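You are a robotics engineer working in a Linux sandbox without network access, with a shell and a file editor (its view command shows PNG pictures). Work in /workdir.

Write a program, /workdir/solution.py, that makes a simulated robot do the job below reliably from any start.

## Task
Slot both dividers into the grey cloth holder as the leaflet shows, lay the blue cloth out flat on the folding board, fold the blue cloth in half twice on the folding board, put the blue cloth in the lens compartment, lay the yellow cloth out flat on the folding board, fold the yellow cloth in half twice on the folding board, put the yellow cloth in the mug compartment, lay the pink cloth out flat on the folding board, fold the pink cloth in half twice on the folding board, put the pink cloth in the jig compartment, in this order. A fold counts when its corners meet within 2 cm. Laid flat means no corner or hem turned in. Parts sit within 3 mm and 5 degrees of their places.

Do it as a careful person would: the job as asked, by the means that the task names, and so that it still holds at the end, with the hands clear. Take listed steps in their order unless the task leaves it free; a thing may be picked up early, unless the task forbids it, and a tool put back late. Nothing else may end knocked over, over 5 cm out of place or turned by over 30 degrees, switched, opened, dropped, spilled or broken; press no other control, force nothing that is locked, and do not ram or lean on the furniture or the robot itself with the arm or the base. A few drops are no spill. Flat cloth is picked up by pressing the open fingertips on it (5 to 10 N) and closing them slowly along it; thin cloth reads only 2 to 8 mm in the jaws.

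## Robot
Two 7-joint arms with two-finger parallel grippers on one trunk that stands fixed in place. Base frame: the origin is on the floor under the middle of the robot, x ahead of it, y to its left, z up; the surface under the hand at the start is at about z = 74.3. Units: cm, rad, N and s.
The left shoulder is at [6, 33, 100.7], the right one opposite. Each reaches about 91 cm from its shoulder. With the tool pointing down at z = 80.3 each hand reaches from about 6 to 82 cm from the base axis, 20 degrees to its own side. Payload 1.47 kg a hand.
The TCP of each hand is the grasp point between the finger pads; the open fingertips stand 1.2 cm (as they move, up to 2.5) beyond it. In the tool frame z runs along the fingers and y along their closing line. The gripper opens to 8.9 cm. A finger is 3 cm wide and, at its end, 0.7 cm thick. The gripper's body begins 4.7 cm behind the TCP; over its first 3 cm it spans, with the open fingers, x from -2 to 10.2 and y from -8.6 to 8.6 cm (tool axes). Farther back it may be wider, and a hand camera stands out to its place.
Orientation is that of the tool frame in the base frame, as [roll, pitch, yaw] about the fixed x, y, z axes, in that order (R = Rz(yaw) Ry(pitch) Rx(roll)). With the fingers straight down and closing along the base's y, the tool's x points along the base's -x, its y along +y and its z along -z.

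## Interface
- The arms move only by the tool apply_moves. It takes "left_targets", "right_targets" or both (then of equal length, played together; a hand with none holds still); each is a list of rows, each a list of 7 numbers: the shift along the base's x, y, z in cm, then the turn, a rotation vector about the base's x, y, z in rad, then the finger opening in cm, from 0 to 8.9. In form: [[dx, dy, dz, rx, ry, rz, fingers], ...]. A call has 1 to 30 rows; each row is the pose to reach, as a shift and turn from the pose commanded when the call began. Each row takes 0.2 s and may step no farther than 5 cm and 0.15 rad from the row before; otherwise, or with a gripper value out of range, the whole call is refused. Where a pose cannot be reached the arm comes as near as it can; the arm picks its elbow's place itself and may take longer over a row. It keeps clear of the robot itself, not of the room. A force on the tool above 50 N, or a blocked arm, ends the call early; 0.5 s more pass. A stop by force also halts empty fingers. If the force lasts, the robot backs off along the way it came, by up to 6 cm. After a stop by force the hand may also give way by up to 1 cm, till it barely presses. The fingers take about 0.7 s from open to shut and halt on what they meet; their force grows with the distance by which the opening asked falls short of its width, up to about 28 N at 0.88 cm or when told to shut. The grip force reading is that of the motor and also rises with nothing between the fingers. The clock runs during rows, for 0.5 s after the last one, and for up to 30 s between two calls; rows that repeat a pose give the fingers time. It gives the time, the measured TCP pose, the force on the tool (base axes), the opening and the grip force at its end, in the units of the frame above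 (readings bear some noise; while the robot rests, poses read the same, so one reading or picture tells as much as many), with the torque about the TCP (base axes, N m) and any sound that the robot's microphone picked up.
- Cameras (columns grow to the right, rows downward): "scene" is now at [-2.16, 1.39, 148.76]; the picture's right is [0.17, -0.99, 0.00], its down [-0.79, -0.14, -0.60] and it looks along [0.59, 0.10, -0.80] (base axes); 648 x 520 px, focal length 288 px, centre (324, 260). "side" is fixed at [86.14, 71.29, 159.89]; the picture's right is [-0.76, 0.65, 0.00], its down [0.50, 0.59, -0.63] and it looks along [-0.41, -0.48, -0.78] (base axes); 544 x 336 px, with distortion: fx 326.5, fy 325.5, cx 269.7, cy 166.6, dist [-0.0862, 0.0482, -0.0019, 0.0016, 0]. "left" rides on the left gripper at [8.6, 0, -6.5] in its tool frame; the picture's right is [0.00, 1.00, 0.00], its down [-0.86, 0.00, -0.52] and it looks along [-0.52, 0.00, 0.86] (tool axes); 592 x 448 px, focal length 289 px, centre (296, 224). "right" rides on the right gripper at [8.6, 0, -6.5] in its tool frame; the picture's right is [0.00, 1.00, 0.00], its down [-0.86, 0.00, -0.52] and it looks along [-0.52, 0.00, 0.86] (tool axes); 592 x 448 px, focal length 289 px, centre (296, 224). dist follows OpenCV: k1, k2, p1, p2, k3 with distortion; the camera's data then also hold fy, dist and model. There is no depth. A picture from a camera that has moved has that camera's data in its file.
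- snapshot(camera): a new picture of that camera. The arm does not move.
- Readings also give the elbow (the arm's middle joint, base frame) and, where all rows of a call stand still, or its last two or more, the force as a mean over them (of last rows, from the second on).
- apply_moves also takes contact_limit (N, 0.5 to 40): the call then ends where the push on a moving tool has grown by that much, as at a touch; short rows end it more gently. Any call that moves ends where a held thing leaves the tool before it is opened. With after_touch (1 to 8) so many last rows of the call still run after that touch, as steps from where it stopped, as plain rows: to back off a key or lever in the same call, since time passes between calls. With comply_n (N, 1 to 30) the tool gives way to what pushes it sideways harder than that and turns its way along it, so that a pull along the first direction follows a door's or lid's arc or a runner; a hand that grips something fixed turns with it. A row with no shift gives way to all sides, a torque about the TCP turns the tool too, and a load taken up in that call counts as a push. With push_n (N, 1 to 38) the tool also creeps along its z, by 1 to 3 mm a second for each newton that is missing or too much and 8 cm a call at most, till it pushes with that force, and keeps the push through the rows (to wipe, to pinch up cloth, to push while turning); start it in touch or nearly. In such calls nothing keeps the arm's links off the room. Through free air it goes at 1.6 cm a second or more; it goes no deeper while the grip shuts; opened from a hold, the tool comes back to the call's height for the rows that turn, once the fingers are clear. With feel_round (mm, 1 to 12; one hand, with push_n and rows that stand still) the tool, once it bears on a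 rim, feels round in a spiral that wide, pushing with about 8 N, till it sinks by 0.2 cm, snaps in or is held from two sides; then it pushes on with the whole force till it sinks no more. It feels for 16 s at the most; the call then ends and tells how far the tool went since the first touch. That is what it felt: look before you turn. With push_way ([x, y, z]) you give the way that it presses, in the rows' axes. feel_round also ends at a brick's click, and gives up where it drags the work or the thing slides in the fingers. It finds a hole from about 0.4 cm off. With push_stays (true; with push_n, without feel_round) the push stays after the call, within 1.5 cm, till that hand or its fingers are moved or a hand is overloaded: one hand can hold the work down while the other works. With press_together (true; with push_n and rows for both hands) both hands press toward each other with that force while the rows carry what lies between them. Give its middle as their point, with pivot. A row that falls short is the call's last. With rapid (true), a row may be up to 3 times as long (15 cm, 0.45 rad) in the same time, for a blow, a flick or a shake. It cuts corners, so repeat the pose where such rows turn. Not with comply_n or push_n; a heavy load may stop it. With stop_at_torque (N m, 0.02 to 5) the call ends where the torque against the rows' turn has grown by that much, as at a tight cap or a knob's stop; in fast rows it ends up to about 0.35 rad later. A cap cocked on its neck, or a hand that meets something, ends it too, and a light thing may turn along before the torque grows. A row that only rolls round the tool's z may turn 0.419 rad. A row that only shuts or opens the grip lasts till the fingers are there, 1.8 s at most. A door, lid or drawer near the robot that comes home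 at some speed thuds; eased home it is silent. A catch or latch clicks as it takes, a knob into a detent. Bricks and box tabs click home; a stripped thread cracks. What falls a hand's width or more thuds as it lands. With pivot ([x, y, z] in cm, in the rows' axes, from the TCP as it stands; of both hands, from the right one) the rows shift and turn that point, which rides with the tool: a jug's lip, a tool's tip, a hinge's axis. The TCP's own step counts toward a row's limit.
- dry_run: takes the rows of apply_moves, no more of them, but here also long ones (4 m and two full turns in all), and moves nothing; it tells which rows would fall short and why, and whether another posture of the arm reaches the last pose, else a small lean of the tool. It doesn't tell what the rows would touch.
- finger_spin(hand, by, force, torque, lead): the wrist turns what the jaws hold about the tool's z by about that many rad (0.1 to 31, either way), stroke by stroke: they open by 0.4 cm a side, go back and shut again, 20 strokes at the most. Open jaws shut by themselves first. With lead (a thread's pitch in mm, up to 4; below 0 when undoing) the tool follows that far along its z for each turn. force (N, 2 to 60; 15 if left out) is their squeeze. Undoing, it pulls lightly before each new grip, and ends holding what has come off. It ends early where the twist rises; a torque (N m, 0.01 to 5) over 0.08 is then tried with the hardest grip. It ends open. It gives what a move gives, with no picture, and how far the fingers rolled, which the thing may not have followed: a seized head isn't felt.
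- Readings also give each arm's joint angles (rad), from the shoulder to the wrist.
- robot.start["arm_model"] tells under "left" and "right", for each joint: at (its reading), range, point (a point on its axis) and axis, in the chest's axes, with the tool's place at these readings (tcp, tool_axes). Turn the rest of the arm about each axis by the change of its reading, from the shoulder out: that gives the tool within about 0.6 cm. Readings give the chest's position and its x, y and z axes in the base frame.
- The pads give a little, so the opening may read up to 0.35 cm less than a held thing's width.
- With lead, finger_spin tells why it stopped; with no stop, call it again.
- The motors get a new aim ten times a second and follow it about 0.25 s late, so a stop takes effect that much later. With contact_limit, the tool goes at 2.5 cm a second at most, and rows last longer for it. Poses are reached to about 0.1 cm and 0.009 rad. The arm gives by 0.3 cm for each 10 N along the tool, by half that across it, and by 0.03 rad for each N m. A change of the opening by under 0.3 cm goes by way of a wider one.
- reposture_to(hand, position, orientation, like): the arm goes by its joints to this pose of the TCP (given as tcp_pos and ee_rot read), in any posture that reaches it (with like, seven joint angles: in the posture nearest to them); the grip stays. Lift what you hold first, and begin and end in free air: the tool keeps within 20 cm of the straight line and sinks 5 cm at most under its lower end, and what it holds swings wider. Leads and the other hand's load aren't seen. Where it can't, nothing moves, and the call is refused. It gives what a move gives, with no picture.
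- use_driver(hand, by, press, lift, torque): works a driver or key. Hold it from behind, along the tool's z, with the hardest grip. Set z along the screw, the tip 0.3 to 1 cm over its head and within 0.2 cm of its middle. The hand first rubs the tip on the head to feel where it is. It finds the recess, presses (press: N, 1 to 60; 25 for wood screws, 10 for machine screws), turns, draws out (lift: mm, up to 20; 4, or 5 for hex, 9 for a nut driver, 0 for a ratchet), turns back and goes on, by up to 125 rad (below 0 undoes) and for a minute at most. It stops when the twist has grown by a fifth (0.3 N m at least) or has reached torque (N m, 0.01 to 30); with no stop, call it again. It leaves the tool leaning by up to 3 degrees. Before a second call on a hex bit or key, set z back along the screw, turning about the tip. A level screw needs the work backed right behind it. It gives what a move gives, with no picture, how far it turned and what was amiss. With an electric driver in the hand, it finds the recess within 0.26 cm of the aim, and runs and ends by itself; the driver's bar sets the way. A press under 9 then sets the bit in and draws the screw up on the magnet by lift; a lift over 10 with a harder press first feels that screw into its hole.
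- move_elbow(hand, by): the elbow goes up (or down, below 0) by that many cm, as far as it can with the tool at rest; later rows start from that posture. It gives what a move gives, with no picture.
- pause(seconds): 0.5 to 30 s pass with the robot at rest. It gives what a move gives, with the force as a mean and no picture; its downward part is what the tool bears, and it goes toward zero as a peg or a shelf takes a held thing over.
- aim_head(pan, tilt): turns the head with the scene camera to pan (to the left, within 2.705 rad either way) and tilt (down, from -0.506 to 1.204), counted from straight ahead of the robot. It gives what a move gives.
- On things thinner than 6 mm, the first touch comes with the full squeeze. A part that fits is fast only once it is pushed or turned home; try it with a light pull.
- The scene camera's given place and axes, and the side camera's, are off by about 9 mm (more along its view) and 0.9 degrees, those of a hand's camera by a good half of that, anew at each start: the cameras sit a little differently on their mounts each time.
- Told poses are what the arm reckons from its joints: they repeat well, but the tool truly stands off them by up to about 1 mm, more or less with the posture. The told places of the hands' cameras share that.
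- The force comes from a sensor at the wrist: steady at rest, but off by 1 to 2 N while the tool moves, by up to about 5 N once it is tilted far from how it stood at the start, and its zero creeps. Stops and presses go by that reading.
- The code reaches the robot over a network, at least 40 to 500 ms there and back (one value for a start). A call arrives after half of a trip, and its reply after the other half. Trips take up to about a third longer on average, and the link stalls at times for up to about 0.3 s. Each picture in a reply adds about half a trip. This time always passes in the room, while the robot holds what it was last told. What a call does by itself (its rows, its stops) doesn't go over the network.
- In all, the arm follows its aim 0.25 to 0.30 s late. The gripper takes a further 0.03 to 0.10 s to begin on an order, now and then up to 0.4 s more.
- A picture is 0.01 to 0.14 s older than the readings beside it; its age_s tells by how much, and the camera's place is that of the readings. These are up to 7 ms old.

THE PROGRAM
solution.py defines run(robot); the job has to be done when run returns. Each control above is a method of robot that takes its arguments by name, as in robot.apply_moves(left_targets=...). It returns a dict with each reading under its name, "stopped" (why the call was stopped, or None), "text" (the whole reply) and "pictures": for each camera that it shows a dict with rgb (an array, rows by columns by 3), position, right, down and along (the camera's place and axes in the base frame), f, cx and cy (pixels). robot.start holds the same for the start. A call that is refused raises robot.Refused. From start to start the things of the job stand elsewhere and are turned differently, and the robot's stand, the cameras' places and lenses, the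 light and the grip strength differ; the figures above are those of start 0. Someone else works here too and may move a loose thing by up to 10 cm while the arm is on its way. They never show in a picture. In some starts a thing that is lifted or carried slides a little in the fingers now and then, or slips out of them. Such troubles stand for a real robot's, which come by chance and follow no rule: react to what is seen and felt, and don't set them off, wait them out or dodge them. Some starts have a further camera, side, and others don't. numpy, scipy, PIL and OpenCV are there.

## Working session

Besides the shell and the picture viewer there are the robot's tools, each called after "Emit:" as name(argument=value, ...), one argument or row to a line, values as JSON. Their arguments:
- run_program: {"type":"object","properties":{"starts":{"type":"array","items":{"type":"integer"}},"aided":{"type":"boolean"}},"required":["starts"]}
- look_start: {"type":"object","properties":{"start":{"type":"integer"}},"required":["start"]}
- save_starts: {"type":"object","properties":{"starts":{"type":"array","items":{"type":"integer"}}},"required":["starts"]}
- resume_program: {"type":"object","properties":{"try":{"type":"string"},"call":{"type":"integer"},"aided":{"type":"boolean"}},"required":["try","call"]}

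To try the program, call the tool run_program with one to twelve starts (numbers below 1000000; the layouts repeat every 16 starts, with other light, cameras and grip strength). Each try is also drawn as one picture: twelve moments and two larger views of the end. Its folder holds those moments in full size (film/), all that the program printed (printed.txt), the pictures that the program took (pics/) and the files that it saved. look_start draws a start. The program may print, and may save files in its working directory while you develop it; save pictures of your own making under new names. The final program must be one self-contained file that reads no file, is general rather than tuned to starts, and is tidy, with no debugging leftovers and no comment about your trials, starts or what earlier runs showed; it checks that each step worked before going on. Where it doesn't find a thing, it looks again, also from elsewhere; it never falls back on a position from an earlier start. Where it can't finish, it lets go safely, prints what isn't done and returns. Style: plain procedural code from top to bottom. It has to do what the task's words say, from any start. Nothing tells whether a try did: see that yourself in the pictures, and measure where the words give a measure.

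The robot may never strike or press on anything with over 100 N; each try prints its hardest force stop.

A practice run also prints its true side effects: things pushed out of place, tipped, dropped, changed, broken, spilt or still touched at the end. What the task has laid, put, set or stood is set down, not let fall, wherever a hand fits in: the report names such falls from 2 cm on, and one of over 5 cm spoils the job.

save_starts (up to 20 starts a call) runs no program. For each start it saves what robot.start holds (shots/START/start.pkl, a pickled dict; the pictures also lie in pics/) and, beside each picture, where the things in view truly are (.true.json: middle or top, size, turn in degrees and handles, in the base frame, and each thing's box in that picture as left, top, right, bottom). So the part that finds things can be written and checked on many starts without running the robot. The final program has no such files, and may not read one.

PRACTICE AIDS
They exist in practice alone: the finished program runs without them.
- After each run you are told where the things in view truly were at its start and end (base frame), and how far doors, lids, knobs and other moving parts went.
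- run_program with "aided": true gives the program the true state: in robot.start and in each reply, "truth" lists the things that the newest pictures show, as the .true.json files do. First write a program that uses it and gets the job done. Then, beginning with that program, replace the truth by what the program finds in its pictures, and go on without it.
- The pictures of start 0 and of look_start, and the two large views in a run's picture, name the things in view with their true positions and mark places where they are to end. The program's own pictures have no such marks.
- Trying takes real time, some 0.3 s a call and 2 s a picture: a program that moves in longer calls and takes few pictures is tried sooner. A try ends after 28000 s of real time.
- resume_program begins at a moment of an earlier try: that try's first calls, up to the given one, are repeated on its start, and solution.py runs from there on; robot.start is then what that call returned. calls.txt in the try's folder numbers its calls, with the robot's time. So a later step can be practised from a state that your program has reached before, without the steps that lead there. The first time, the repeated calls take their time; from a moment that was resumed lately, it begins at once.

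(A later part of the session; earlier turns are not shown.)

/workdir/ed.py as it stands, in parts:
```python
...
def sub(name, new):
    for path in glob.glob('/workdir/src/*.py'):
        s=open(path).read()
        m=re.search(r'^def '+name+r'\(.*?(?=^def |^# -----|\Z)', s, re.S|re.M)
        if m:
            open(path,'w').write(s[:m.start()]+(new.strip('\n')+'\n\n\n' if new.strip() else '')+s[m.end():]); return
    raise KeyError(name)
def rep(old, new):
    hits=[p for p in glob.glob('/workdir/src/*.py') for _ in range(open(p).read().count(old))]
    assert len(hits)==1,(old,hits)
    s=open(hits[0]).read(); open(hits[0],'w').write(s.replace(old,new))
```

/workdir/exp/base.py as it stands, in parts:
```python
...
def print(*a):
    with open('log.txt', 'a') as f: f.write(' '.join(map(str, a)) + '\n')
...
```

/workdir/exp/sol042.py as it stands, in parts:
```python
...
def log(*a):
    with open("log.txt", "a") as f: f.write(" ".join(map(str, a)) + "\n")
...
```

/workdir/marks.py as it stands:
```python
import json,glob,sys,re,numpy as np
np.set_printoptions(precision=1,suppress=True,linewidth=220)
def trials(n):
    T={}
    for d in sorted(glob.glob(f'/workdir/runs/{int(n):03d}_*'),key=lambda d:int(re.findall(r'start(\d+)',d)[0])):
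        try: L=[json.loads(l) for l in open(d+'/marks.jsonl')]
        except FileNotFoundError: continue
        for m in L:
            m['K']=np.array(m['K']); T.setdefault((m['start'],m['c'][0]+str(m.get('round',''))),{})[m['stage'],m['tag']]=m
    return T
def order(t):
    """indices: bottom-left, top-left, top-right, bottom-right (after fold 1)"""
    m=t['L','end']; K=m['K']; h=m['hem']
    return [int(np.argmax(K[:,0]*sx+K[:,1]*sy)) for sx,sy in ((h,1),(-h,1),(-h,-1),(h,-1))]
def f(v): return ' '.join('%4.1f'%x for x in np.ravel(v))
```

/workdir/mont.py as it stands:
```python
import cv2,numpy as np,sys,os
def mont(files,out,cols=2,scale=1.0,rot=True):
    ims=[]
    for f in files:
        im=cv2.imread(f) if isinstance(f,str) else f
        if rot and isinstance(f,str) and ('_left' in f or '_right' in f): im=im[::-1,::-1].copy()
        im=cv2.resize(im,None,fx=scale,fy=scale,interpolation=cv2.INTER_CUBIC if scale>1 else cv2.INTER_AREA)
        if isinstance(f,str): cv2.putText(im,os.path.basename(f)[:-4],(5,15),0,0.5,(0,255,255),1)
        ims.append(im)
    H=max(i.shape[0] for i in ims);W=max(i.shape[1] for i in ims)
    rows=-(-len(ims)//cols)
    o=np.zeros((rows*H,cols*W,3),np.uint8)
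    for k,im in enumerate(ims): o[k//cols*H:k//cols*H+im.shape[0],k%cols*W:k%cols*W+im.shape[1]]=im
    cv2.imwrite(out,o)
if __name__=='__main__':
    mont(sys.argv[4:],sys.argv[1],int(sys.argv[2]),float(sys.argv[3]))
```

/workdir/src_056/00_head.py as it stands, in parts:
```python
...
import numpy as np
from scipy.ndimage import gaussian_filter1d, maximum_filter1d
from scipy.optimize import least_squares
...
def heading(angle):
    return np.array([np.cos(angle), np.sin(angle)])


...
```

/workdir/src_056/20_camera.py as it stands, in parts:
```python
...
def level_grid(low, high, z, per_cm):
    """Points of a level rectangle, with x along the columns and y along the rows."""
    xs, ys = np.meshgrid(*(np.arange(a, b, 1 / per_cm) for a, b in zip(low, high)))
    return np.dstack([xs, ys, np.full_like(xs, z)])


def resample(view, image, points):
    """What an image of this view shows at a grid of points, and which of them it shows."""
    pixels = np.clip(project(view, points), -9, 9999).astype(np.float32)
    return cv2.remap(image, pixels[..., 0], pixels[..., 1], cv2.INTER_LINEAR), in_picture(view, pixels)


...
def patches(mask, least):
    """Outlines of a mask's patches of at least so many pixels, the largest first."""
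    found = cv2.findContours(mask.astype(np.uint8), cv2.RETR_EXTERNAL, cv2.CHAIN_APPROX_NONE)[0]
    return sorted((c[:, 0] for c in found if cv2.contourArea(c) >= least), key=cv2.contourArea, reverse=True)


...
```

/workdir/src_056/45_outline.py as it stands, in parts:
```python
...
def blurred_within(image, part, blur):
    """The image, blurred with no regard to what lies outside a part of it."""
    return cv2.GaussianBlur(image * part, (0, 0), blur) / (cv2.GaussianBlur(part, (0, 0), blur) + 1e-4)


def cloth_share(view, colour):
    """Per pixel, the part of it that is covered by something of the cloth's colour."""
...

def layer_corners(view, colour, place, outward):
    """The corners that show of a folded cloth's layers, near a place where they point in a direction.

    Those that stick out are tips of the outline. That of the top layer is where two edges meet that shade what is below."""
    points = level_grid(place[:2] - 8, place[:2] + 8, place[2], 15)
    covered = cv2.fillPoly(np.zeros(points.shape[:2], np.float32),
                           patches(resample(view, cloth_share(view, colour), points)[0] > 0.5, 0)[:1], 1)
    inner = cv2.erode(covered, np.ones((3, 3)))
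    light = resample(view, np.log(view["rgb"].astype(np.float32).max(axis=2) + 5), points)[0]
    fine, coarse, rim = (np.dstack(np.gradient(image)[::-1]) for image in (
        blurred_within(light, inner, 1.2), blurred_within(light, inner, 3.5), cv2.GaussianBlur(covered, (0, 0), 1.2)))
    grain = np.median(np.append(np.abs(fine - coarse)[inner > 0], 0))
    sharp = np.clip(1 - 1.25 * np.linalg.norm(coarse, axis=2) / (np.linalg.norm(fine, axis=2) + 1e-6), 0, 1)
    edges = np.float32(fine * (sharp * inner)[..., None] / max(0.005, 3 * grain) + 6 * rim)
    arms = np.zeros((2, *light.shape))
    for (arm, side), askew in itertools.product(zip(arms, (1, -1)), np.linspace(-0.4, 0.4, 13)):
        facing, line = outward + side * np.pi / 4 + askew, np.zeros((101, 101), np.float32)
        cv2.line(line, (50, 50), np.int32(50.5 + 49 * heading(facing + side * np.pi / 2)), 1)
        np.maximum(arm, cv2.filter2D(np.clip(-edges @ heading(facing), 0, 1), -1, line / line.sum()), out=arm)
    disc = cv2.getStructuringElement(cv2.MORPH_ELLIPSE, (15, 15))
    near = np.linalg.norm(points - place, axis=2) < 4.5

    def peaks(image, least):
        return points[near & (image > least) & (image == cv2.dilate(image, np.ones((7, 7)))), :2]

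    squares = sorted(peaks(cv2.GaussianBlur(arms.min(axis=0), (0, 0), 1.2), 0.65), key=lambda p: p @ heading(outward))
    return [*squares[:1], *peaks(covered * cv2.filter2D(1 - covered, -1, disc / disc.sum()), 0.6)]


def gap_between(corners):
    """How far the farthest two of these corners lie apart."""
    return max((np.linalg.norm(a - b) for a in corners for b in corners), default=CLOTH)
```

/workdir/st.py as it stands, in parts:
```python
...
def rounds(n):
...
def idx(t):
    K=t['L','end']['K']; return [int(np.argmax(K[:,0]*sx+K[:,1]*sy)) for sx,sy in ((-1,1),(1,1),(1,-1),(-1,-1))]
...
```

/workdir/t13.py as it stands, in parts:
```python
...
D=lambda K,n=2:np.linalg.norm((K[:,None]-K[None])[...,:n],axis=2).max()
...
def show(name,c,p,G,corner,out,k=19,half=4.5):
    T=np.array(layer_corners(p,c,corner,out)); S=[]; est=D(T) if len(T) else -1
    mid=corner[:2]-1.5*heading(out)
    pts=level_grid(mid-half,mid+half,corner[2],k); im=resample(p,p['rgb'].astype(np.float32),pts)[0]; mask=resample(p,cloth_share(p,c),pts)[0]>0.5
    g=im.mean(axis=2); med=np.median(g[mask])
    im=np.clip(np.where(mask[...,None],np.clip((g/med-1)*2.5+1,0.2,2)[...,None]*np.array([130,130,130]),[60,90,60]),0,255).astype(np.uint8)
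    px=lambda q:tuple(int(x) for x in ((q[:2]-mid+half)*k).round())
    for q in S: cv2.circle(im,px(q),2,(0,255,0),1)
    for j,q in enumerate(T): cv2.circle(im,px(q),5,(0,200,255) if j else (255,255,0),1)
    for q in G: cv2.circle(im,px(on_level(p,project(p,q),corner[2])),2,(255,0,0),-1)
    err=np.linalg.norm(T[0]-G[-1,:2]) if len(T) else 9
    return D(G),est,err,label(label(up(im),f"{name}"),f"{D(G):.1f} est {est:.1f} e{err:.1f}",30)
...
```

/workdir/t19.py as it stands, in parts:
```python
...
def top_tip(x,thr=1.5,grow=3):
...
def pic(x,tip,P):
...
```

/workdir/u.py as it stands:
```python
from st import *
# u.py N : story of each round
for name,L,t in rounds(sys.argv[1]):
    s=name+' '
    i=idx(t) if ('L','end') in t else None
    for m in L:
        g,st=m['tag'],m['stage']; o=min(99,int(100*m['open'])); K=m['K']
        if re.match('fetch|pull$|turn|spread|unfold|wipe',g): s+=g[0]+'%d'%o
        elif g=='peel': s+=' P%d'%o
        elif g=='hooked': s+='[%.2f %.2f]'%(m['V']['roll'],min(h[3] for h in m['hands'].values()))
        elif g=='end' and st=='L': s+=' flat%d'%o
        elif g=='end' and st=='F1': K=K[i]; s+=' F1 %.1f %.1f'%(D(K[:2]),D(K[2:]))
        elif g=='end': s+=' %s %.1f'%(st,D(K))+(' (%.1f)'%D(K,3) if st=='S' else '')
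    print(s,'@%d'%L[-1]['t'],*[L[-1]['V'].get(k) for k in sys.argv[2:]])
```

View /workdir/view/a.png

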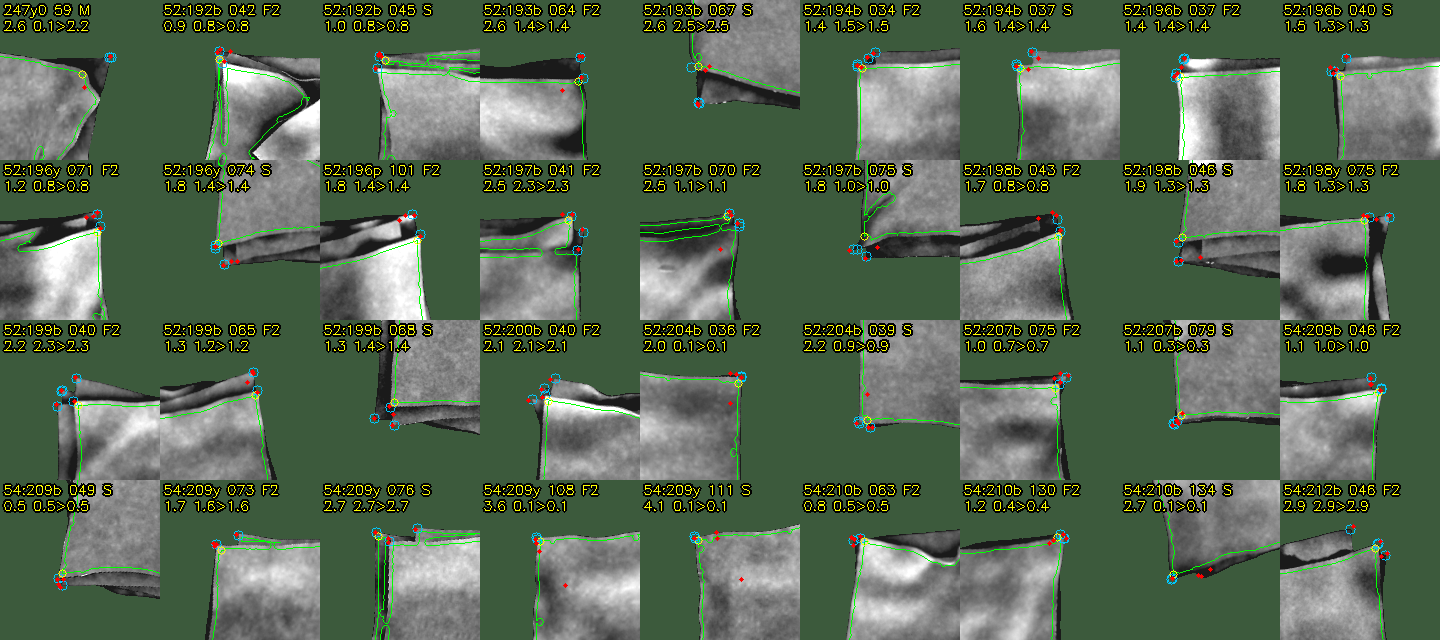

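```bash
cd /workdir && cat > t20.py <<'EOF'
from t19 import *
from scipy.ndimage import map_coordinates
for x in C:
    top_tip(x); T=x['T']; x['old']=D(T) if len(T) else 9
    if not len(T): x['s']=0; continue
    o=x['outward']; e=x['e']; mag=np.linalg.norm(e,axis=2)*(-e@heading(o)>0)
    d=np.arange(0.6,3.6,1/15); S=[];W=[]
    for a in (-.25,0,.25):
        p=(T[0]-d[:,None]*heading(o+a)-x['place'][:2]+8)*15
        v=map_coordinates(mag,p.T[::-1],order=1); S.append(v.max()); W.append(d[v.argmax()])
    x['s']=np.median(S) if sys.argv[1]=='med' else min(S); x['tip']=T[0]-W[1]*heading(o); x['new']=D(np.vstack([T,x['tip']])); x['S']=S
L=sorted(C,key=lambda x:-x['s'])[:36]
for x in L: print(x['name'],'%.1f %.1f>%.1f'%(D(x['G']),x['old'],x['new']),np.round(x['S'],1))
print()
for x in C:
    if x['name'].endswith('M') and D(x['G'])-x['old']>.6 and D(x['G'])>1.5: print(x['name'],'%.1f %.1f>%.1f'%(D(x['G']),x['old'],x['new']),np.round(x['S'],1))
mont([pic(x,x['tip'],np.zeros((1,2),int)) for x in L[:27]],'view/a.png',9,1)
EOF
python3 t20.py med
```

```text
55:239p 104 F2 2.1 2.1>5.5 [7.9 8.8 0. ]
247y0 59 M 2.6 0.1>2.1 [6.6 6.3 5.8]
223b0 43 M 0.4 0.1>0.7 [1.4 3.5 7.3]
255y1 127 M 3.0 0.1>2.5 [0.6 5.9 2.7]
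240y2 138 M 1.9 0.1>3.3 [ 2.6 10.7  0.3]
255p0 154 M 1.7 1.6>2.4 [1.5 2.4 5.6]
55:231b 100 F2 2.7 0.1>2.4 [0.9 6.8 1.9]
56:245y 137 F2 1.4 0.1>1.6 [1.9 1.7 2.2]
209y1 102 M 2.9 0.1>2.7 [2.8 0.6 1.9]
226y1 85 M 3.0 3.3>3.5 [0.6 1.6 1.5]
246p0 116 M 1.0 0.8>2.3 [1.5 1.1 1.6]
246b0 39 M 0.9 1.0>1.6 [1.  1.5 1.6]
209p0 129 M 1.4 1.7>3.3 [0.6 1.4 4.1]
52:197b 075 S 1.8 1.0>1.0 [0.7 2.9 1.4]
228p1 130 M 1.2 1.4>1.5 [2.2 0.9 1.4]
217b0 39 M 0.4 0.1>2.9 [13.5  0.8  1.4]
54:214p 134 F2 1.4 1.0>1.5 [2.5 1.4 0.5]
213y0 65 M 1.7 0.7>1.2 [4.5 1.4 0.7]
52:193b 067 S 2.6 2.5>2.9 [1.  1.4 1.4]
247b0 35 M 0.5 0.0>0.7 [0.9 1.4 1.8]
222p1 96 M 1.4 0.1>0.9 [0.9 1.4 1.7]
246p0 111 M 1.7 4.8>5.7 [1.5 1.4 0.6]
244y1 94 M 1.6 1.8>2.0 [1.1 1.3 1.9]
54:209y 111 S 4.1 0.1>0.7 [1.5 1.3 0.7]
208b0 38 M 0.7 0.7>2.6 [0.6 1.3 1.5]
223p1 99 M 1.7 1.7>4.4 [1.6 0.8 1.3]
246b0 38 M 0.4 0.0>0.6 [3.8 1.2 0.8]
249b0 35 M 0.4 0.1>1.0 [1.4 0.3 1.2]
214b0 58 M 1.1 1.0>2.6 [0.6 1.2 1.3]
242p0 119 M 0.4 0.0>2.3 [1.2 1.5 0.7]
221p0 111 M 0.8 0.8>2.9 [1.3 1.2 1. ]
215y0 61 M 1.4 0.1>2.0 [0.8 2.2 1.2]
217y0 93 M 1.4 1.3>2.1 [0.4 1.4 1.2]
214p1 126 M 1.4 1.3>3.4 [1.3 1.  1.2]
228b1 55 M 1.7 1.8>2.8 [1.3 0.8 1.2]
217p0 118 M 1.0 0.9>2.5 [0.6 1.2 1.3]

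209y1 102 M 2.9 0.1>2.7 [2.8 0.6 1.9]
213y0 61 M 2.4 1.6>2.4 [1.2 0.7 1. ]
213y0 63 M 2.0 1.3>4.4 [1.6 0.7 1.1]
213y0 65 M 1.7 0.7>1.2 [4.5 1.4 0.7]
231b2 93 M 2.0 0.1>1.4 [1.1 1.1 0.8]
231b2 95 M 2.0 0.1>2.7 [1.  1.2 0.5]
240y2 138 M 1.9 0.1>3.3 [ 2.6 10.7  0.3]
241y2 92 M 1.5 0.0>1.9 [0.4 0.7 0.1]
241y2 93 M 2.7 1.2>3.2 [0.7 1.1 0.7]
247y0 59 M 2.6 0.1>2.1 [6.6 6.3 5.8]
247y1 85 M 2.0 0.1>1.8 [1.  0.9 1.3]
255y1 127 M 3.0 0.1>2.5 [0.6 5.9 2.7]
```

View /workdir/view/a.png

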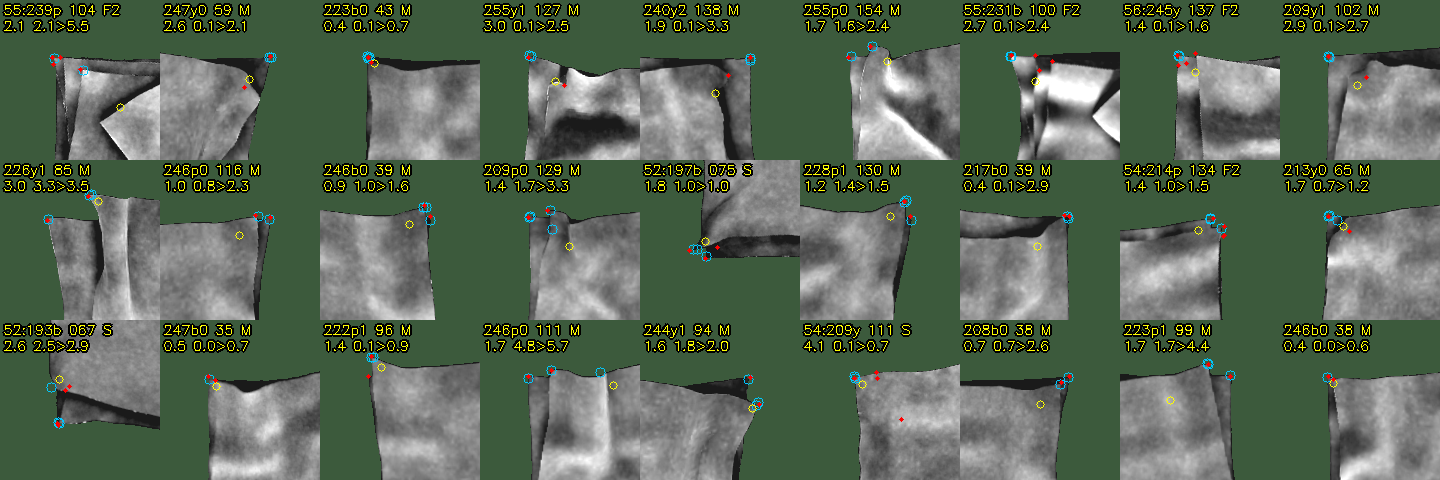

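```bash
cd /workdir && cat ed.py && python3 - <<'EOF'
from ed import *
sub('layer_corners','''def layer_corners(view, colour, place, outward):
    """The corners that show of a folded cloth's layers, near a place where they point in a direction.

    Those that stick out are tips of the outline. That of the top layer, which comes first, is where two edges meet that
    shade what is below; if it is curled, it is where such an edge crosses the diagonal."""
    points = level_grid(place[:2] - 8, place[:2] + 8, place[2], 15)
    covered = cv2.fillPoly(np.zeros(points.shape[:2], np.float32),
                           patches(resample(view, cloth_share(view, colour), points)[0] > 0.5, 0)[:1], 1)
    inner = cv2.erode(covered, np.ones((3, 3)))
    light = resample(view, np.log(view["rgb"].astype(np.float32).max(axis=2) + 5), points)[0]
    fine, coarse, rim = (np.dstack(np.gradient(image)[::-1]) for image in (
        blurred_within(light, inner, 1.2), blurred_within(light, inner, 3.5), cv2.GaussianBlur(covered, (0, 0), 1.2)))
    grain = np.median(np.append(np.abs(fine - coarse)[inner > 0], 0))
    sharp = np.clip(1 - 1.25 * np.linalg.norm(coarse, axis=2) / (np.linalg.norm(fine, axis=2) + 1e-6), 0, 1)
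    shading = np.float32(fine * (sharp * inner)[..., None] / max(0.005, 3 * grain))
    arms = np.zeros((2, *light.shape))
    for (arm, side), askew in itertools.product(zip(arms, (1, -1)), np.linspace(-0.4, 0.4, 13)):
        facing, line = outward + side * np.pi / 4 + askew, np.zeros((101, 101), np.float32)
        cv2.line(line, (50, 50), np.int32(50.5 + 49 * heading(facing + side * np.pi / 2)), 1)
        edges = np.clip(-(shading + 6 * rim) @ heading(facing), 0, 1)
        np.maximum(arm, cv2.filter2D(edges, -1, line / line.sum()), out=arm)
    disc = cv2.getStructuringElement(cv2.MORPH_ELLIPSE, (15, 15))
    near = np.linalg.norm(points - place, axis=2) < 4.5

    def peaks(image, least):
        return points[near & (image > least) & (image == cv2.dilate(image, np.ones((7, 7)))), :2]

    def set_back(corner):
        steps = np.arange(0.6, 3.6, 1 / 15)
        fan = corner - steps[:, None, None] * [heading(outward + askew) for askew in (-0.25, 0, 0.25)]
        strength = np.linalg.norm(shading, axis=2) * (shading @ heading(outward) < 0)
        met = map_coordinates(strength, 15 * (fan - points[0, 0, :2]).T[::-1], order=1)
        return corner - (np.median(met.max(axis=1)) > 1.7) * np.median(steps[met.argmax(axis=1)]) * heading(outward)

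    squares = sorted(peaks(cv2.GaussianBlur(arms.min(axis=0), (0, 0), 1.2), 0.65), key=lambda p: p @ heading(outward))
    return [*map(set_back, squares[:1]), *peaks(covered * cv2.filter2D(1 - covered, -1, disc / disc.sum()), 0.6)]
''')
rep('from scipy.ndimage import gaussian_filter1d, maximum_filter1d','from scipy.ndimage import gaussian_filter1d, map_coordinates, maximum_filter1d')
EOF
cat off.py | head -20; python3 u.py 56 | sed 's/\[[^]]*\]/./g' | cut -c1-170
```

```text
import re,glob
def sub(name, new):
    for path in glob.glob('/workdir/src/*.py'):
        s=open(path).read()
        m=re.search(r'^def '+name+r'\(.*?(?=^def |^# -----|\Z)', s, re.S|re.M)
        if m:
            open(path,'w').write(s[:m.start()]+(new.strip('\n')+'\n\n\n' if new.strip() else '')+s[m.end():]); return
    raise KeyError(name)
def rep(old, new):
    hits=[p for p in glob.glob('/workdir/src/*.py') for _ in range(open(p).read().count(old))]
    assert len(hits)==1,(old,hits)
    s=open(hits[0]).read(); open(hits[0],'w').write(s.replace(old,new))
"""offline helpers: loads src/*.py into this namespace"""
import glob,pickle,os,sys,re
exec(''.join(open(f).read() for f in sorted(glob.glob('/workdir/src/*.py'))))
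from mont import mont
np.set_printoptions(precision=2,suppress=True,linewidth=200)
def load(f):
    p=pickle.load(open(f,'rb')); p['rgb']=cv2.imdecode(p['rgb'],1); p['file']=f
    T=p.get('truth'); p['T']={t['name']:t for t in (T['things'] if isinstance(T,dict) else T or [])}
    return mounted(p,p['mount'])
def loadall(d): return [load(f) for f in sorted(glob.glob(d+'/p[0-9]*.pkl'))]
def runs(n): return sorted(glob.glob(f'/workdir/runs/{int(n):03d}_*'),key=lambda d:int(re.findall(r'start(\d+)',d)[0]))
def up(im):
    """level grid image (x cols, y rows) -> robot's view (x up, y left), BGR"""
    im=im.swapaxes(0,1)[::-1,::-1]
    return np.ascontiguousarray(im[...,::-1]) if im.ndim==3 else cv2.cvtColor(np.ascontiguousarray(im),cv2.COLOR_GRAY2BGR)
def label(im,t,y=14): cv2.putText(im,str(t),(3,y),0,0.45,(0,0,0),3); cv2.putText(im,str(t),(3,y),0,0.45,(0,255,255),1); return im
def pic(p): return label(np.ascontiguousarray(p['rgb'][::-1,::-1,::-1] if p['camera']!='scene' else p['rgb'][...,::-1]),f"{p['file'][-17:-4]} {p['tag']}")
240b0 f47t60s84 flat99 F1 1.0 1.1 F2 1.7 S 1.6 (1.7) @534
240y0 f31s65t99s99 flat99 F1 0.3 1.6 P53. @870
240y1 s73 flat99 F1 1.7 1.4 @1069
240y2 t48 P51.s26t52s54t56s56t64s66t81s81t88s89t99s98t98s97t98s98t98s97t99s99 flat97 F1 0.5 1.9 F2 1.7 S 2.3 (2.3) @2471
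240p0 f53t84s86 @2606
241b0 f53t91s92 flat99 F1 0.7 0.9 F2 0.9 S 1.1 (1.8) @604
241y0 f28t45s49t71s76 flat99 @967
241y1  flat98 F1 2.0 2.5 P53. @1141
241y2 s68 flat97 F1 1.5 2.7 F2 2.8 S 3.4 (3.4) @1420
241p0 f99t95s93 flat99 F1 0.7 0.3 F2 1.4 S 1.7 (1.8) @1759
242b0 f44s88 flat99 F1 1.1 0.6 F2 1.0 S 1.1 (1.6) @538
242y0 f32s59t88s84 flat99 F1 0.3 1.5 F2 13.8 P33. P32. @1004
242y1 t33s34t53s53t68s69t96s95 flat96 F1 0.4 1.0 F2 0.9 S 1.1 (1.2) @1728
242p0 f99t89s89 flat99 F1 0.3 0.4 F2 0.7 S 0.8 (1.0) @2116
244b0 f50s95 flat99 F1 1.6 0.4 F2 1.5 S 1.5 (1.5) @578
244y0 f31s57 flat99 F1 0.6 1.0 F2 2.3 S 2.4 (2.4)u26 P28. P43. @1088
244y1 s27t49s51t83s85 flat98 F1 2.1 1.6 P52. @1525
244y2 s78 flat99 F1 1.3 0.9 F2 1.5 S 3.4 (3.4)u26 P33.. P39... @2017
244y3 t45s46t40s41t56s57t80s80t82s81t84 @2594
245b0 f44s80 flat99 F1 1.3 0.3 @825
245b1 t49 P51..s78 flat99 F1 0.9 1.5 F2 1.9 S 2.2 (2.7) @1212
245y0 f30s61t69s69 flat99 F1 1.9 0.6 F2 1.4 S 0.9 (0.9) @1681
245p0 f33s60t95s98 flat97 F1 0.8 1.8 F2 1.4 S 1.3 (1.3) @2103
246b0 f50s71t84s90 flat99 F1 0.4 0.9 F2 1.3 S 1.5 (1.8) @684
246y0 f32t72s75 flat99 F1 1.1 0.5 @975
246y1 t47 P51.s32t49s47 flat95 F1 0.6 1.1 F2 1.6 S 1.9 (2.0) @1517
246p0 f53t87s86 flat99 F1 1.3 1.0 F2 0.7 S 0.6 (1.4) @1932
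247b0 f44t87s86 flat99 F1 0.5 1.1 F2 0.6 S 0.4 (1.5) @561
247y0 f33s66 flat98 F1 0.4 2.6 F2 3.3 P26... P45. @954
247y1 s72t97s98 flat98 F1 2.0 0.8 F2 2.2 S 3.1 (3.2) @1360
247p0 f49 flat98 F1 0.8 0.4 @1527
247p1 t47 P52.s80 flat99 F1 1.6 0.2 @1838
247p2 t47 P53...s27t28s31t37s37t35s37t36s35p35s35t46s47 @2635
249b0 f47s83 flat99 F1 1.6 0.4 F2 2.1 P27. P41.. @624
249b1 s80 flat98 F1 0.2 1.6 F2 2.1 P27... P36.. @1061
249b2 t36s36t39s39t35s36t46s46t72s74t81s81t86s86 flat98 F1 1.2 0.7 F2 1.3 S 1.7 (2.0) @2214
249y0 f32s70t69s70t65s68 @2626
251b0 f52s96 flat99 F1 0.5 1.1 F2 1.4 S 2.1 (2.2) @604
251y0 f32s56 flat97 F1 0.6 0.4 F2 1.7 S 1.8 (1.8) @989
251p0 f53t87s88 flat99 @1254
251p1  flat99 F1 1.1 1.4 F2 1.9 P28. P40... @1616
251p2 t53s52t43s49t94s95 flat97 F1 0.8 0.9 @2165
251p3 t46 P52.s78 flat98 F1 2.6 1.5 P51.. @2506
251p4 s79 @2607
253b0 f52t73s75t83s85 flat99 F1 1.3 1.1 F2 1.5 S 2.7 (3.2)u28 P32.. P39... @1010
253b1 t43s44t48s49t59s59t96s96t96s96t97s96t95s96 flat96 F1 1.1 0.6 F2 2.6 P26. P49. @2117
253b2 s73 flat99 F1 0.4 1.7 F2 1.4 S 1.4 (1.7) @2509
253y0 f31t46s54 @2661
254b0 f46t82s83 flat99 F1 0.4 1.0 @480
254b1 t47 P52...s24t34s36t62s62t96 flat97 @1032
254b2  flat97 F1 1.8 0.2 F2 1.3 S 2.2 (2.4)u26 P48. @1362
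254b3 s28t28s28t28s28t44s44t56s57t62s63t65s68t70s72t73s73t97 flat97 F1 1.1 0.8 F2 1.9 P25... P48.. @2602
255b0 f49t93s93 flat99 F1 1.0 1.1 F2 1.1 S 1.5 (1.6) @640
255y0 f34s63 flat99 F1 0.6 1.6 F2 0.8 S 3.3 (3.3)u26 P22... P31. @1144
255y1 t26s27t28s28t77s86t93s92t96s96t97s98t97s98 flat98 F1 3.0 0.3 F2 3.7 S 3.7 (3.7) @2059
255p0 f53t90s92 flat99 F1 1.7 0.9 F2 1.6 S 1.5 (1.7) @2426
```

```bash
cd /workdir && cat d42.py; python3 d42.py 52,54,55,56 | cut -c1-200
```

```text
from st import *
R=[]
for n in sys.argv[1].split(','):
  for name,L,t in rounds(n):
    if ('S','end') not in t or ('L','end') not in t: continue
    i=idx(t); r=t['F2','ready']['K'][i]; sg=1
    if r[0,0]<r[3,0]: i=i[::-1]; sg=-1
    m=t['S','ready']; r=m['K'][i]; p=t['S','pinched']; P=p['K'][i]; e=t['F2','end']['K'][i]; E=t['S','end']['K'][i]
    if D(e)>2.3: continue
    o=np.hypot(r[:,0]+19,np.minimum(r[:,2]+.2-.2*np.arange(4),0))
    R.append((o.min(),'%s z%4.1f pz %s o%.2f m%d %.1f>%.1f%s'%(' '.join('%.1f'%x for x in o),r[0,2],' '.join('%.0f'%abs(x) for x in P[:,2]),p['hands']['right'][3],m['V']['misses'],D(e),D(E),'*' if D(E)>2.05 else ' ')))
R=[s for _,s in sorted(R)]; k=(len(R)+1)//2
for j in range(k): print(' | '.join(R[j::k]))
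0.0 0.9 0.4 0.5 z-0.2 pz 0 2 1 2 o0.46 m0 1.0>3.5* | 2.3 2.6 1.4 3.1 z-1.8 pz 2 3 2 4 o0.49 m0 1.7>2.3*
1.4 0.7 0.2 1.8 z 0.5 pz 2 1 1 2 o0.52 m0 1.7>2.7* | 1.5 2.3 2.1 1.5 z-0.9 pz 2 3 3 3 o0.40 m0 1.2>1.1 
1.6 1.7 0.4 1.9 z-1.6 pz 2 3 2 4 o0.52 m0 1.7>2.7* | 2.3 1.6 1.8 1.5 z-0.5 pz 3 2 3 3 o0.44 m0 1.2>1.8 
1.7 0.5 1.3 2.9 z-1.1 pz 2 2 3 2 o0.43 m0 2.2>2.5* | 2.8 2.5 1.5 3.0 z-1.2 pz 2 3 2 3 o0.47 m0 1.6>1.9 
1.1 1.8 0.6 1.9 z-0.5 pz 2 3 2 4 o0.49 m0 1.4>2.4* | 1.5 1.6 1.6 2.3 z-0.9 pz 2 3 3 4 o0.44 m0 1.1>0.5 
1.7 0.7 1.2 1.8 z-0.0 pz 2 2 2 3 o0.44 m0 1.5>1.7  | 1.5 2.0 2.0 2.3 z-1.0 pz 2 3 3 4 o0.39 m0 0.5>0.8 
1.7 1.3 0.7 2.1 z-0.9 pz 2 2 1 3 o0.44 m0 0.9>2.6* | 1.5 1.6 1.8 1.9 z-0.8 pz 2 3 3 4 o0.47 m0 1.0>1.6 
1.6 1.8 0.7 2.0 z-0.9 pz 2 3 2 4 o0.52 m0 1.3>1.9  | 1.6 1.8 1.6 2.3 z-0.8 pz 2 3 3 4 o0.45 m0 0.8>1.1 
2.1 0.7 1.8 2.5 z-0.4 pz 3 2 3 4 o0.48 m0 1.7>1.6  | 1.6 2.0 1.6 2.6 z-0.1 pz 2 3 3 4 o0.44 m0 1.7>2.1*
1.6 0.8 1.1 2.2 z-1.2 pz 1 1 2 3 o0.43 m1 1.2>2.7* | 1.7 2.1 1.6 2.4 z-0.9 pz 2 3 2 3 o0.44 m0 1.2>2.0 
1.8 1.0 0.8 1.9 z-0.4 pz 3 2 2 4 o0.44 m0 1.6>1.7  | 2.0 2.2 1.6 2.4 z-1.4 pz 2 3 2 4 o0.45 m0 1.4>1.4 
1.1 1.4 0.9 1.9 z-0.3 pz 2 3 2 3 o0.48 m0 1.4>1.6  | 2.3 1.6 1.9 1.7 z-1.1 pz 1 2 3 4 o0.49 m0 1.5>2.7*
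1.4 2.1 1.8 0.9 z-0.5 pz 2 3 3 3 o0.43 m0 1.3>1.0  | 1.6 2.2 2.5 1.6 z-0.9 pz 2 3 3 3 o0.44 m0 1.4>0.9 
1.7 0.9 1.8 1.7 z-0.8 pz 2 2 2 3 o0.41 m0 2.1>2.3* | 1.8 2.3 1.6 2.0 z-0.6 pz 2 3 2 3 o0.47 m0 1.0>1.1 
1.6 2.1 0.9 2.3 z-1.4 pz 2 3 3 4 o0.40 m0 1.7>1.9  | 2.7 2.3 1.6 2.7 z-1.8 pz 2 3 2 4 o0.49 m0 1.7>1.6 
1.9 1.9 1.4 0.9 z-0.6 pz 2 2 2 2 o0.44 m0 1.3>0.9  | 1.6 2.5 2.0 2.7 z-0.8 pz 2 3 3 4 o0.44 m0 1.3>1.5 
0.9 2.1 2.0 1.2 z-0.5 pz 2 3 3 3 o0.45 m0 1.2>1.1  | 1.8 2.5 2.6 1.6 z-0.7 pz 3 3 3 3 o0.44 m0 1.4>1.3 
2.1 2.4 1.9 0.9 z-0.8 pz 2 3 3 3 o0.52 m0 1.7>2.2* | 1.7 2.5 2.5 2.9 z-1.2 pz 2 3 3 4 o0.44 m0 0.9>1.1 
1.3 0.9 1.3 1.7 z-0.2 pz 2 2 3 3 o0.48 m0 1.1>1.3  | 2.6 2.0 2.2 1.7 z-1.3 pz 3 3 3 3 o0.45 m0 1.8>2.1*
1.2 2.1 1.7 1.0 z-0.6 pz 2 3 3 3 o0.40 m0 1.3>1.2  | 2.0 2.9 2.4 1.7 z-1.3 pz 2 2 3 4 o0.52 m0 1.9>2.2*
2.0 2.3 1.3 1.0 z 0.0 pz 2 3 3 3 o0.43 m0 1.4>1.4  | 1.7 2.4 1.8 2.4 z-1.4 pz 2 3 3 4 o0.45 m0 1.4>1.5 
1.8 1.9 2.0 1.1 z-0.8 pz 2 3 3 3 o0.44 m0 1.2>1.1  | 2.2 1.7 2.0 2.0 z-1.6 pz 3 3 3 3 o0.44 m0 1.3>1.5 
2.3 1.1 2.0 2.7 z-1.5 pz 3 2 3 4 o0.49 m0 1.4>2.1* | 2.5 2.0 1.8 2.4 z-1.2 pz 3 3 2 4 o0.44 m0 0.9>1.4 
1.6 1.9 1.1 2.1 z-0.8 pz 2 3 3 4 o0.40 m0 1.2>1.8  | 2.6 1.8 2.7 3.0 z-1.5 pz 2 2 3 4 o0.45 m0 1.1>1.5 
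1.1 2.1 1.5 2.0 z-0.6 pz 2 3 3 4 o0.48 m0 1.6>1.5  | 1.8 2.5 2.2 2.5 z-1.3 pz 2 3 3 4 o0.46 m0 0.7>1.1 
1.5 2.3 2.0 1.2 z-0.7 pz 2 3 3 3 o0.43 m0 1.3>1.5  | 1.8 2.1 2.1 2.7 z-1.1 pz 2 3 3 4 o0.44 m0 0.7>0.7 
1.2 2.2 1.7 1.2 z-0.8 pz 2 3 3 3 o0.46 m0 1.3>1.0  | 2.6 2.5 2.7 1.9 z-1.8 pz 2 3 3 3 o0.44 m0 0.9>0.8 
1.2 2.0 1.4 1.5 z-1.1 pz 2 3 3 3 o0.44 m0 1.6>0.7  | 2.5 2.0 2.9 2.9 z-1.9 pz 1 2 3 4 o0.47 m0 1.5>3.4*
1.3 2.3 2.2 1.8 z-0.6 pz 2 3 3 3 o0.39 m0 1.4>1.6  | 2.0 2.6 2.3 3.0 z-1.0 pz 2 3 3 4 o0.40 m0 1.7>1.8 
1.3 2.9 2.3 2.6 z-1.3 pz 1 3 3 4 o0.39 m0 2.2>3.1* | 2.0 2.7 2.5 2.5 z-1.6 pz 2 3 3 3 o0.39 m0 0.7>0.6 
1.3 2.1 1.9 2.3 z-0.7 pz 2 3 3 4 o0.44 m0 1.4>1.1  | 2.0 2.4 2.2 2.5 z-1.3 pz 2 2 2 3 o0.44 m0 0.7>0.8 
1.3 1.3 1.5 2.0 z-1.3 pz 1 2 2 3 o0.53 m0 1.7>1.8  | 2.1 2.2 2.2 2.4 z-0.7 pz 3 3 3 4 o0.44 m0 1.3>1.1 
1.5 1.7 1.3 1.7 z-1.0 pz 2 2 2 3 o0.44 m0 1.0>1.1  | 2.2 2.7 2.7 2.2 z-2.1 pz 2 2 3 3 o0.43 m0 1.3>1.7 
1.3 1.8 1.3 2.3 z-0.6 pz 2 3 3 4 o0.49 m0 2.0>2.2* | 2.2 2.8 2.9 3.2 z-2.4 pz 1 1 3 3 o0.57 m1 1.5>1.5 
1.3 1.6 1.6 2.4 z-0.6 pz 1 2 3 4 o0.48 m0 1.0>1.4  | 2.2 3.0 2.7 3.3 z-1.1 pz 2 2 3 4 o0.39 m0 1.6>1.5 
1.3 1.8 2.1 2.7 z-1.0 pz 2 3 3 4 o0.48 m0 1.4>1.7  | 2.6 2.7 2.3 2.3 z-1.8 pz 3 3 3 3 o0.43 m0 0.9>1.0 
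1.7 1.5 1.3 2.2 z-0.9 pz 2 2 3 4 o0.44 m0 0.9>1.3  | 2.4 2.8 3.2 2.8 z-1.9 pz 2 3 4 4 o0.47 m0 1.4>2.1*
1.8 1.9 1.4 1.6 z-1.0 pz 2 2 2 3 o0.44 m0 1.4>1.0  | 2.9 2.9 2.5 2.6 z-1.8 pz 2 2 4 4 o0.53 m0 0.8>3.3*
1.8 1.4 1.9 2.1 z-0.2 pz 3 2 3 4 o0.48 m0 1.3>1.3  | 2.7 2.7 3.0 2.5 z-2.1 pz 1 3 3 4 o0.53 m0 1.3>2.2*
1.9 1.9 1.4 1.4 z-0.5 pz 2 3 2 3 o0.44 m0 0.9>1.1  | 2.9 2.7 2.6 3.0 z-1.8 pz 2 3 3 4 o0.45 m0 0.6>0.4 
1.4 2.2 2.2 2.5 z-1.0 pz 2 3 3 4 o0.43 m0 0.9>1.6 
```

```bash
cd /workdir && cat > d48.py <<'EOF'
from st import *
R=[]
for n in sys.argv[1].split(','):
  for name,L,t in rounds(n):
    if ('F1','match') not in t: continue
    m=t['F1','match']; i=idx(t); K=m['K'][i]
    s=[x for x in L if x['tag'].startswith('servo')][-1]; K2=s['K'][i]
    for k,(j,jt,sg,h) in enumerate(((0,1,1,'left'),(3,2,-1,'right'))):
        S=np.array(m['V']['stacks'][k]); e=D(S) if len(S) else 9
        seen=np.array(s['V']['seen_'+h])
        e2=D(np.vstack([S,seen])) if len(S) else 9
        R.append((name,np.linalg.norm((K[j]-K[jt])[:2]),e,e2,*(K[j]-K2[j])[:2]*[1,sg],*(seen-K2[j][:2])*[1,sg],*(K[jt]-K[j])[:2]*[1,sg],m['V']['neat']==h,*( (S[0]-seen)*[1,sg] if len(S) else (0,0))))
A=np.array([r[1:] for r in R],float)
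print(len(A),'moved',np.median(A[:,3:5],0),A[:,3:5].std(0),'seen err',np.median(A[:,5:7],0),A[:,5:7].std(0))
for r in sorted(R,key=lambda r:-(r[3]-r[2]))[:24]: print(r[0],'true %.1f est %.1f with %.1f moved %.1f %.1f seenerr %.1f %.1f off %.1f %.1f neat %d seenoff %.1f %.1f'%r[1:])
EOF
python3 d48.py 54,55,56
```

```text
240 moved [0.3 0.2] [0.6 0.7] seen err [ 0.  -0.1] [0.3 0.2]
228b0 true 0.8 est 0.1 with 1.9 moved -0.3 1.3 seenerr 0.1 -0.2 off 0.6 0.5 neat 0 seenoff 0.2 1.8
255y1 true 3.0 est 0.1 with 1.8 moved 1.8 0.1 seenerr 0.2 -0.3 off -1.6 -2.5 neat 1 seenoff 1.8 0.3
222p2 true 1.7 est 0.1 with 1.7 moved 1.9 -0.1 seenerr 0.1 -0.2 off -1.2 -1.2 neat 1 seenoff 1.7 0.1
234y0 true 1.3 est 0.2 with 1.7 moved 0.3 0.3 seenerr -0.4 0.3 off 0.7 -1.1 neat 1 seenoff 1.5 -0.9
240b0 true 1.0 est 1.1 with 2.7 moved 0.5 1.7 seenerr 0.3 -0.3 off -0.6 0.8 neat 0 seenoff -0.3 2.6
242p0 true 0.4 est 0.1 with 1.6 moved 0.8 -1.2 seenerr 0.2 -0.2 off 0.3 -0.3 neat 1 seenoff 0.8 -1.3
253b2 true 0.4 est 0.1 with 1.6 moved 0.4 1.2 seenerr 0.2 -0.1 off 0.3 0.2 neat 0 seenoff 0.2 1.5
231b1 true 1.0 est 1.0 with 2.5 moved 2.4 -0.8 seenerr -0.0 -0.1 off -1.0 -0.3 neat 1 seenoff 1.4 -1.0
228p0 true 0.7 est 0.5 with 2.0 moved 1.1 -1.2 seenerr 0.1 -0.3 off 0.2 -0.7 neat 1 seenoff 1.2 -1.5
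241p0 true 0.3 est 0.1 with 1.5 moved 1.1 -1.2 seenerr 0.0 -0.1 off 0.0 -0.3 neat 1 seenoff 1.0 -1.1
231b2 true 2.0 est 0.1 with 1.5 moved -0.2 0.7 seenerr 1.1 0.3 off 1.7 1.1 neat 0 seenoff 0.1 1.4
238b0 true 0.9 est 0.0 with 1.4 moved -0.4 1.2 seenerr -0.3 0.2 off 0.4 -0.8 neat 0 seenoff 0.3 1.3
247y1 true 2.0 est 0.1 with 1.5 moved -1.4 0.4 seenerr 0.0 0.0 off 1.7 1.0 neat 0 seenoff 0.2 1.4
254b2 true 0.2 est 0.1 with 1.4 moved 0.5 1.0 seenerr 0.5 -0.5 off -0.2 -0.1 neat 0 seenoff -0.1 1.4
229y0 true 0.7 est 0.7 with 2.0 moved 1.5 1.1 seenerr -0.5 0.4 off -0.7 -0.1 neat 1 seenoff 1.1 0.7
230y0 true 0.9 est 0.2 with 1.5 moved -0.4 1.4 seenerr 0.1 -0.1 off 0.9 -0.2 neat 0 seenoff 0.3 1.5
228p0 true 0.8 est 0.1 with 1.3 moved -0.4 1.3 seenerr 0.1 -0.1 off 0.8 -0.1 neat 0 seenoff 0.4 1.3
222b0 true 1.0 est 0.7 with 2.0 moved 0.5 1.7 seenerr -1.4 0.7 off -1.0 -0.2 neat 0 seenoff 0.9 1.2
219b0 true 0.4 est 0.0 with 1.3 moved 0.7 0.2 seenerr -0.2 0.1 off -0.2 -0.4 neat 0 seenoff 1.3 0.1
240b0 true 1.1 est 0.9 with 2.2 moved 1.3 -1.3 seenerr 0.0 -0.2 off -0.3 -1.1 neat 1 seenoff 0.8 -2.1
246y1 true 1.1 est 1.2 with 2.4 moved 2.3 -0.8 seenerr -0.1 -0.1 off -1.1 0.2 neat 1 seenoff 1.3 -0.2
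246p0 true 1.0 est 0.8 with 2.1 moved 0.8 -1.2 seenerr 0.0 -0.2 off 0.2 -1.0 neat 1 seenoff 0.9 -1.9
251p2 true 0.9 est 0.0 with 1.3 moved 0.5 0.6 seenerr -0.3 0.2 off 0.3 -0.9 neat 1 seenoff 1.2 -0.5
241b0 true 0.7 est 0.1 with 1.3 moved -0.1 1.3 seenerr 0.1 -0.1 off 0.7 0.0 neat 0 seenoff 0.5 1.2
```

```bash
cd /workdir && cat d43.py; python3 d43.py 55,56 | cut -c1-190
```

```text
from st import *
R=[]
for n in sys.argv[1].split(','):
  for d in sorted(glob.glob(f'/workdir/runs/{int(n):03d}_*')):
    try: M=[json.loads(l) for l in open(d+'/marks.jsonl')]
    except FileNotFoundError: continue
    for j,m in enumerate(M):
      if m['tag']!='peel': continue
      k=j+1; H=[]
      while k<len(M) and M[k]['tag']=='hooked':
        h=min(M[k]['hands'].values(),key=lambda h:h[2]); H.append('%.2f:%.2f'%(M[k]['V']['roll'],h[3])); k+=1
      if k==len(M): continue
      d0=D(np.array(m['K'])); kind='4' if d0<6 else '2' if .42<m['open']<.56 else 'x'
      R.append((kind,M[k]['open'],'%s %s:%d%s%d %d>%d %s'%(kind,n,m['start'],m['c'][0],m['round'],100*m['open'],100*M[k]['open'],' '.join(H).replace('0.','.'))))
R=[s for *_,s in sorted(R)]; k=(len(R)+1)//2
for j in range(k): print(' | '.join('%-46s'%s for s in R[j::k]))
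2 56:254b1 52>24 .14:.31 .14:.84 .14:.59       | 4 55:238y0 26>48 .14:.32                      
2 56:240y2 51>26 .14:.16                       | 4 56:254b3 25>48 .14:.67 .14:.64 .14:.67      
2 56:244y0 43>27 -.03:.23                      | 4 56:253b1 26>49 .14:.56                      
2 56:247p2 53>27 .07:.51 .14:.36 .14:.27       | 4 55:239p1 25>50 .14:.33                      
2 55:226y1 52>28 .04:.64 .14:.49 .14:.49       | 4 55:224b1 27>51 .14:.40                      
2 56:254b2 48>28 .07:.25                       | x 55:225b0 27>15 .14:.44                      
2 55:229y0 47>32 .00:.22                       | x 55:238y1 25>20 .14:.85 .14:.48              
2 55:234p0 53>32 .04:.29                       | x 55:230p1 22>21 .14:.76 .14:.72 .14:.87      
2 56:246y1 51>32 .10:.29                       | x 55:230p0 23>22 .14:.61 .14:.19              
2 55:224b2 43>59 .14:.24                       | x 55:230p0 30>23 .14:.72 .14:.19              
2 55:239p1 50>68 .10:.15                       | x 55:225b0 15>24 .14:.36 .14:.44 .14:.48      
2 56:241y1 53>68 .04:.24                       | x 55:238y1 20>26 .14:.32 .14:.23              
2 55:228b0 51>69 .10:.20                       | x 56:255y0 31>26 .04:.28                      
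2 55:224b0 50>70 .07:.20                       | x 55:224b3 63>28 .14:.24                      
2 55:238y0 48>70 .14:.16                       | x 55:234p1 32>30 .14:.64 .14:.64 .14:.88      
2 55:231b1 51>72 .07:.64 .14:.28               | x 55:228p1 40>31 .14:.70 .14:.31 .14:.51      
2 56:247y0 45>72 .14:.24                       | x 55:231b2 23>31 .14:.99 .14:.71 .14:.76      
2 55:226y0 52>73 .10:.23                       | x 56:255y0 22>31 .14:.84 .14:.92 .14:.76      
2 56:240y0 53>73 .04:.20                       | x 55:231b2 31>32 .14:.97 .14:.28              
2 56:253b1 49>73 .04:.23                       | x 56:242y0 33>32 .14:.41                      
2 55:224b1 51>74 .07:.44 .07:.24               | x 56:242y0 32>33 .14:.18                      
2 55:229b1 51>74 .07:.18                       | x 56:249b1 36>36 .14:.48 .14:.29              
2 56:244y1 52>78 .07:.23                       | x 55:225b1 28>38 .14:.44 .14:.61 .14:.23      
2 56:245b1 51>78 .14:.48 .14:.23               | x 55:231b0 25>38 .07:.39                      
2 56:251p3 52>78 .14:.25                       | x 56:244y2 33>39 .14:.65 .14:.23              
2 56:251p3 51>79 .14:.71 .10:.19               | x 56:253b0 32>39 .14:.68 .14:.23              
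2 55:239p0 45>80 .14:.68 .07:.15               | x 55:228p1 28>40 .14:.23                      
2 56:247p1 52>80 .07:.24                       | x 55:229b0 28>42 .14:.52                      
2 55:228p0 48>81 .14:.20                       | x 56:244y0 28>43 .14:.57                      
4 56:249b1 27>36 .14:.77 .14:.77 .14:.31       | x 56:253b0 39>43 .14:.65 .14:.59 .02:.56      
4 56:251p1 28>40 .14:.25                       | x 56:244y2 39>45 .14:.81 .14:.68 .14:.23      
4 56:249b0 27>41 .14:.24                       | x 55:229y0 24>47 .14:.22                      
4 55:224b2 27>43 .14:.32                       | x 56:251p1 40>53 .14:.68 .14:.53 .14:.25      
4 55:239p0 28>45 .14:.25                       | x 55:231b0 38>66 .14:.21                      
4 56:247y0 26>45 .14:.60 .14:.72 .14:.57       | x 55:229b0 42>68 .14:.22                      
4 55:228p0 28>48 .14:.31                       | x 56:249b0 41>80 .14:.31 .14:.24              
```

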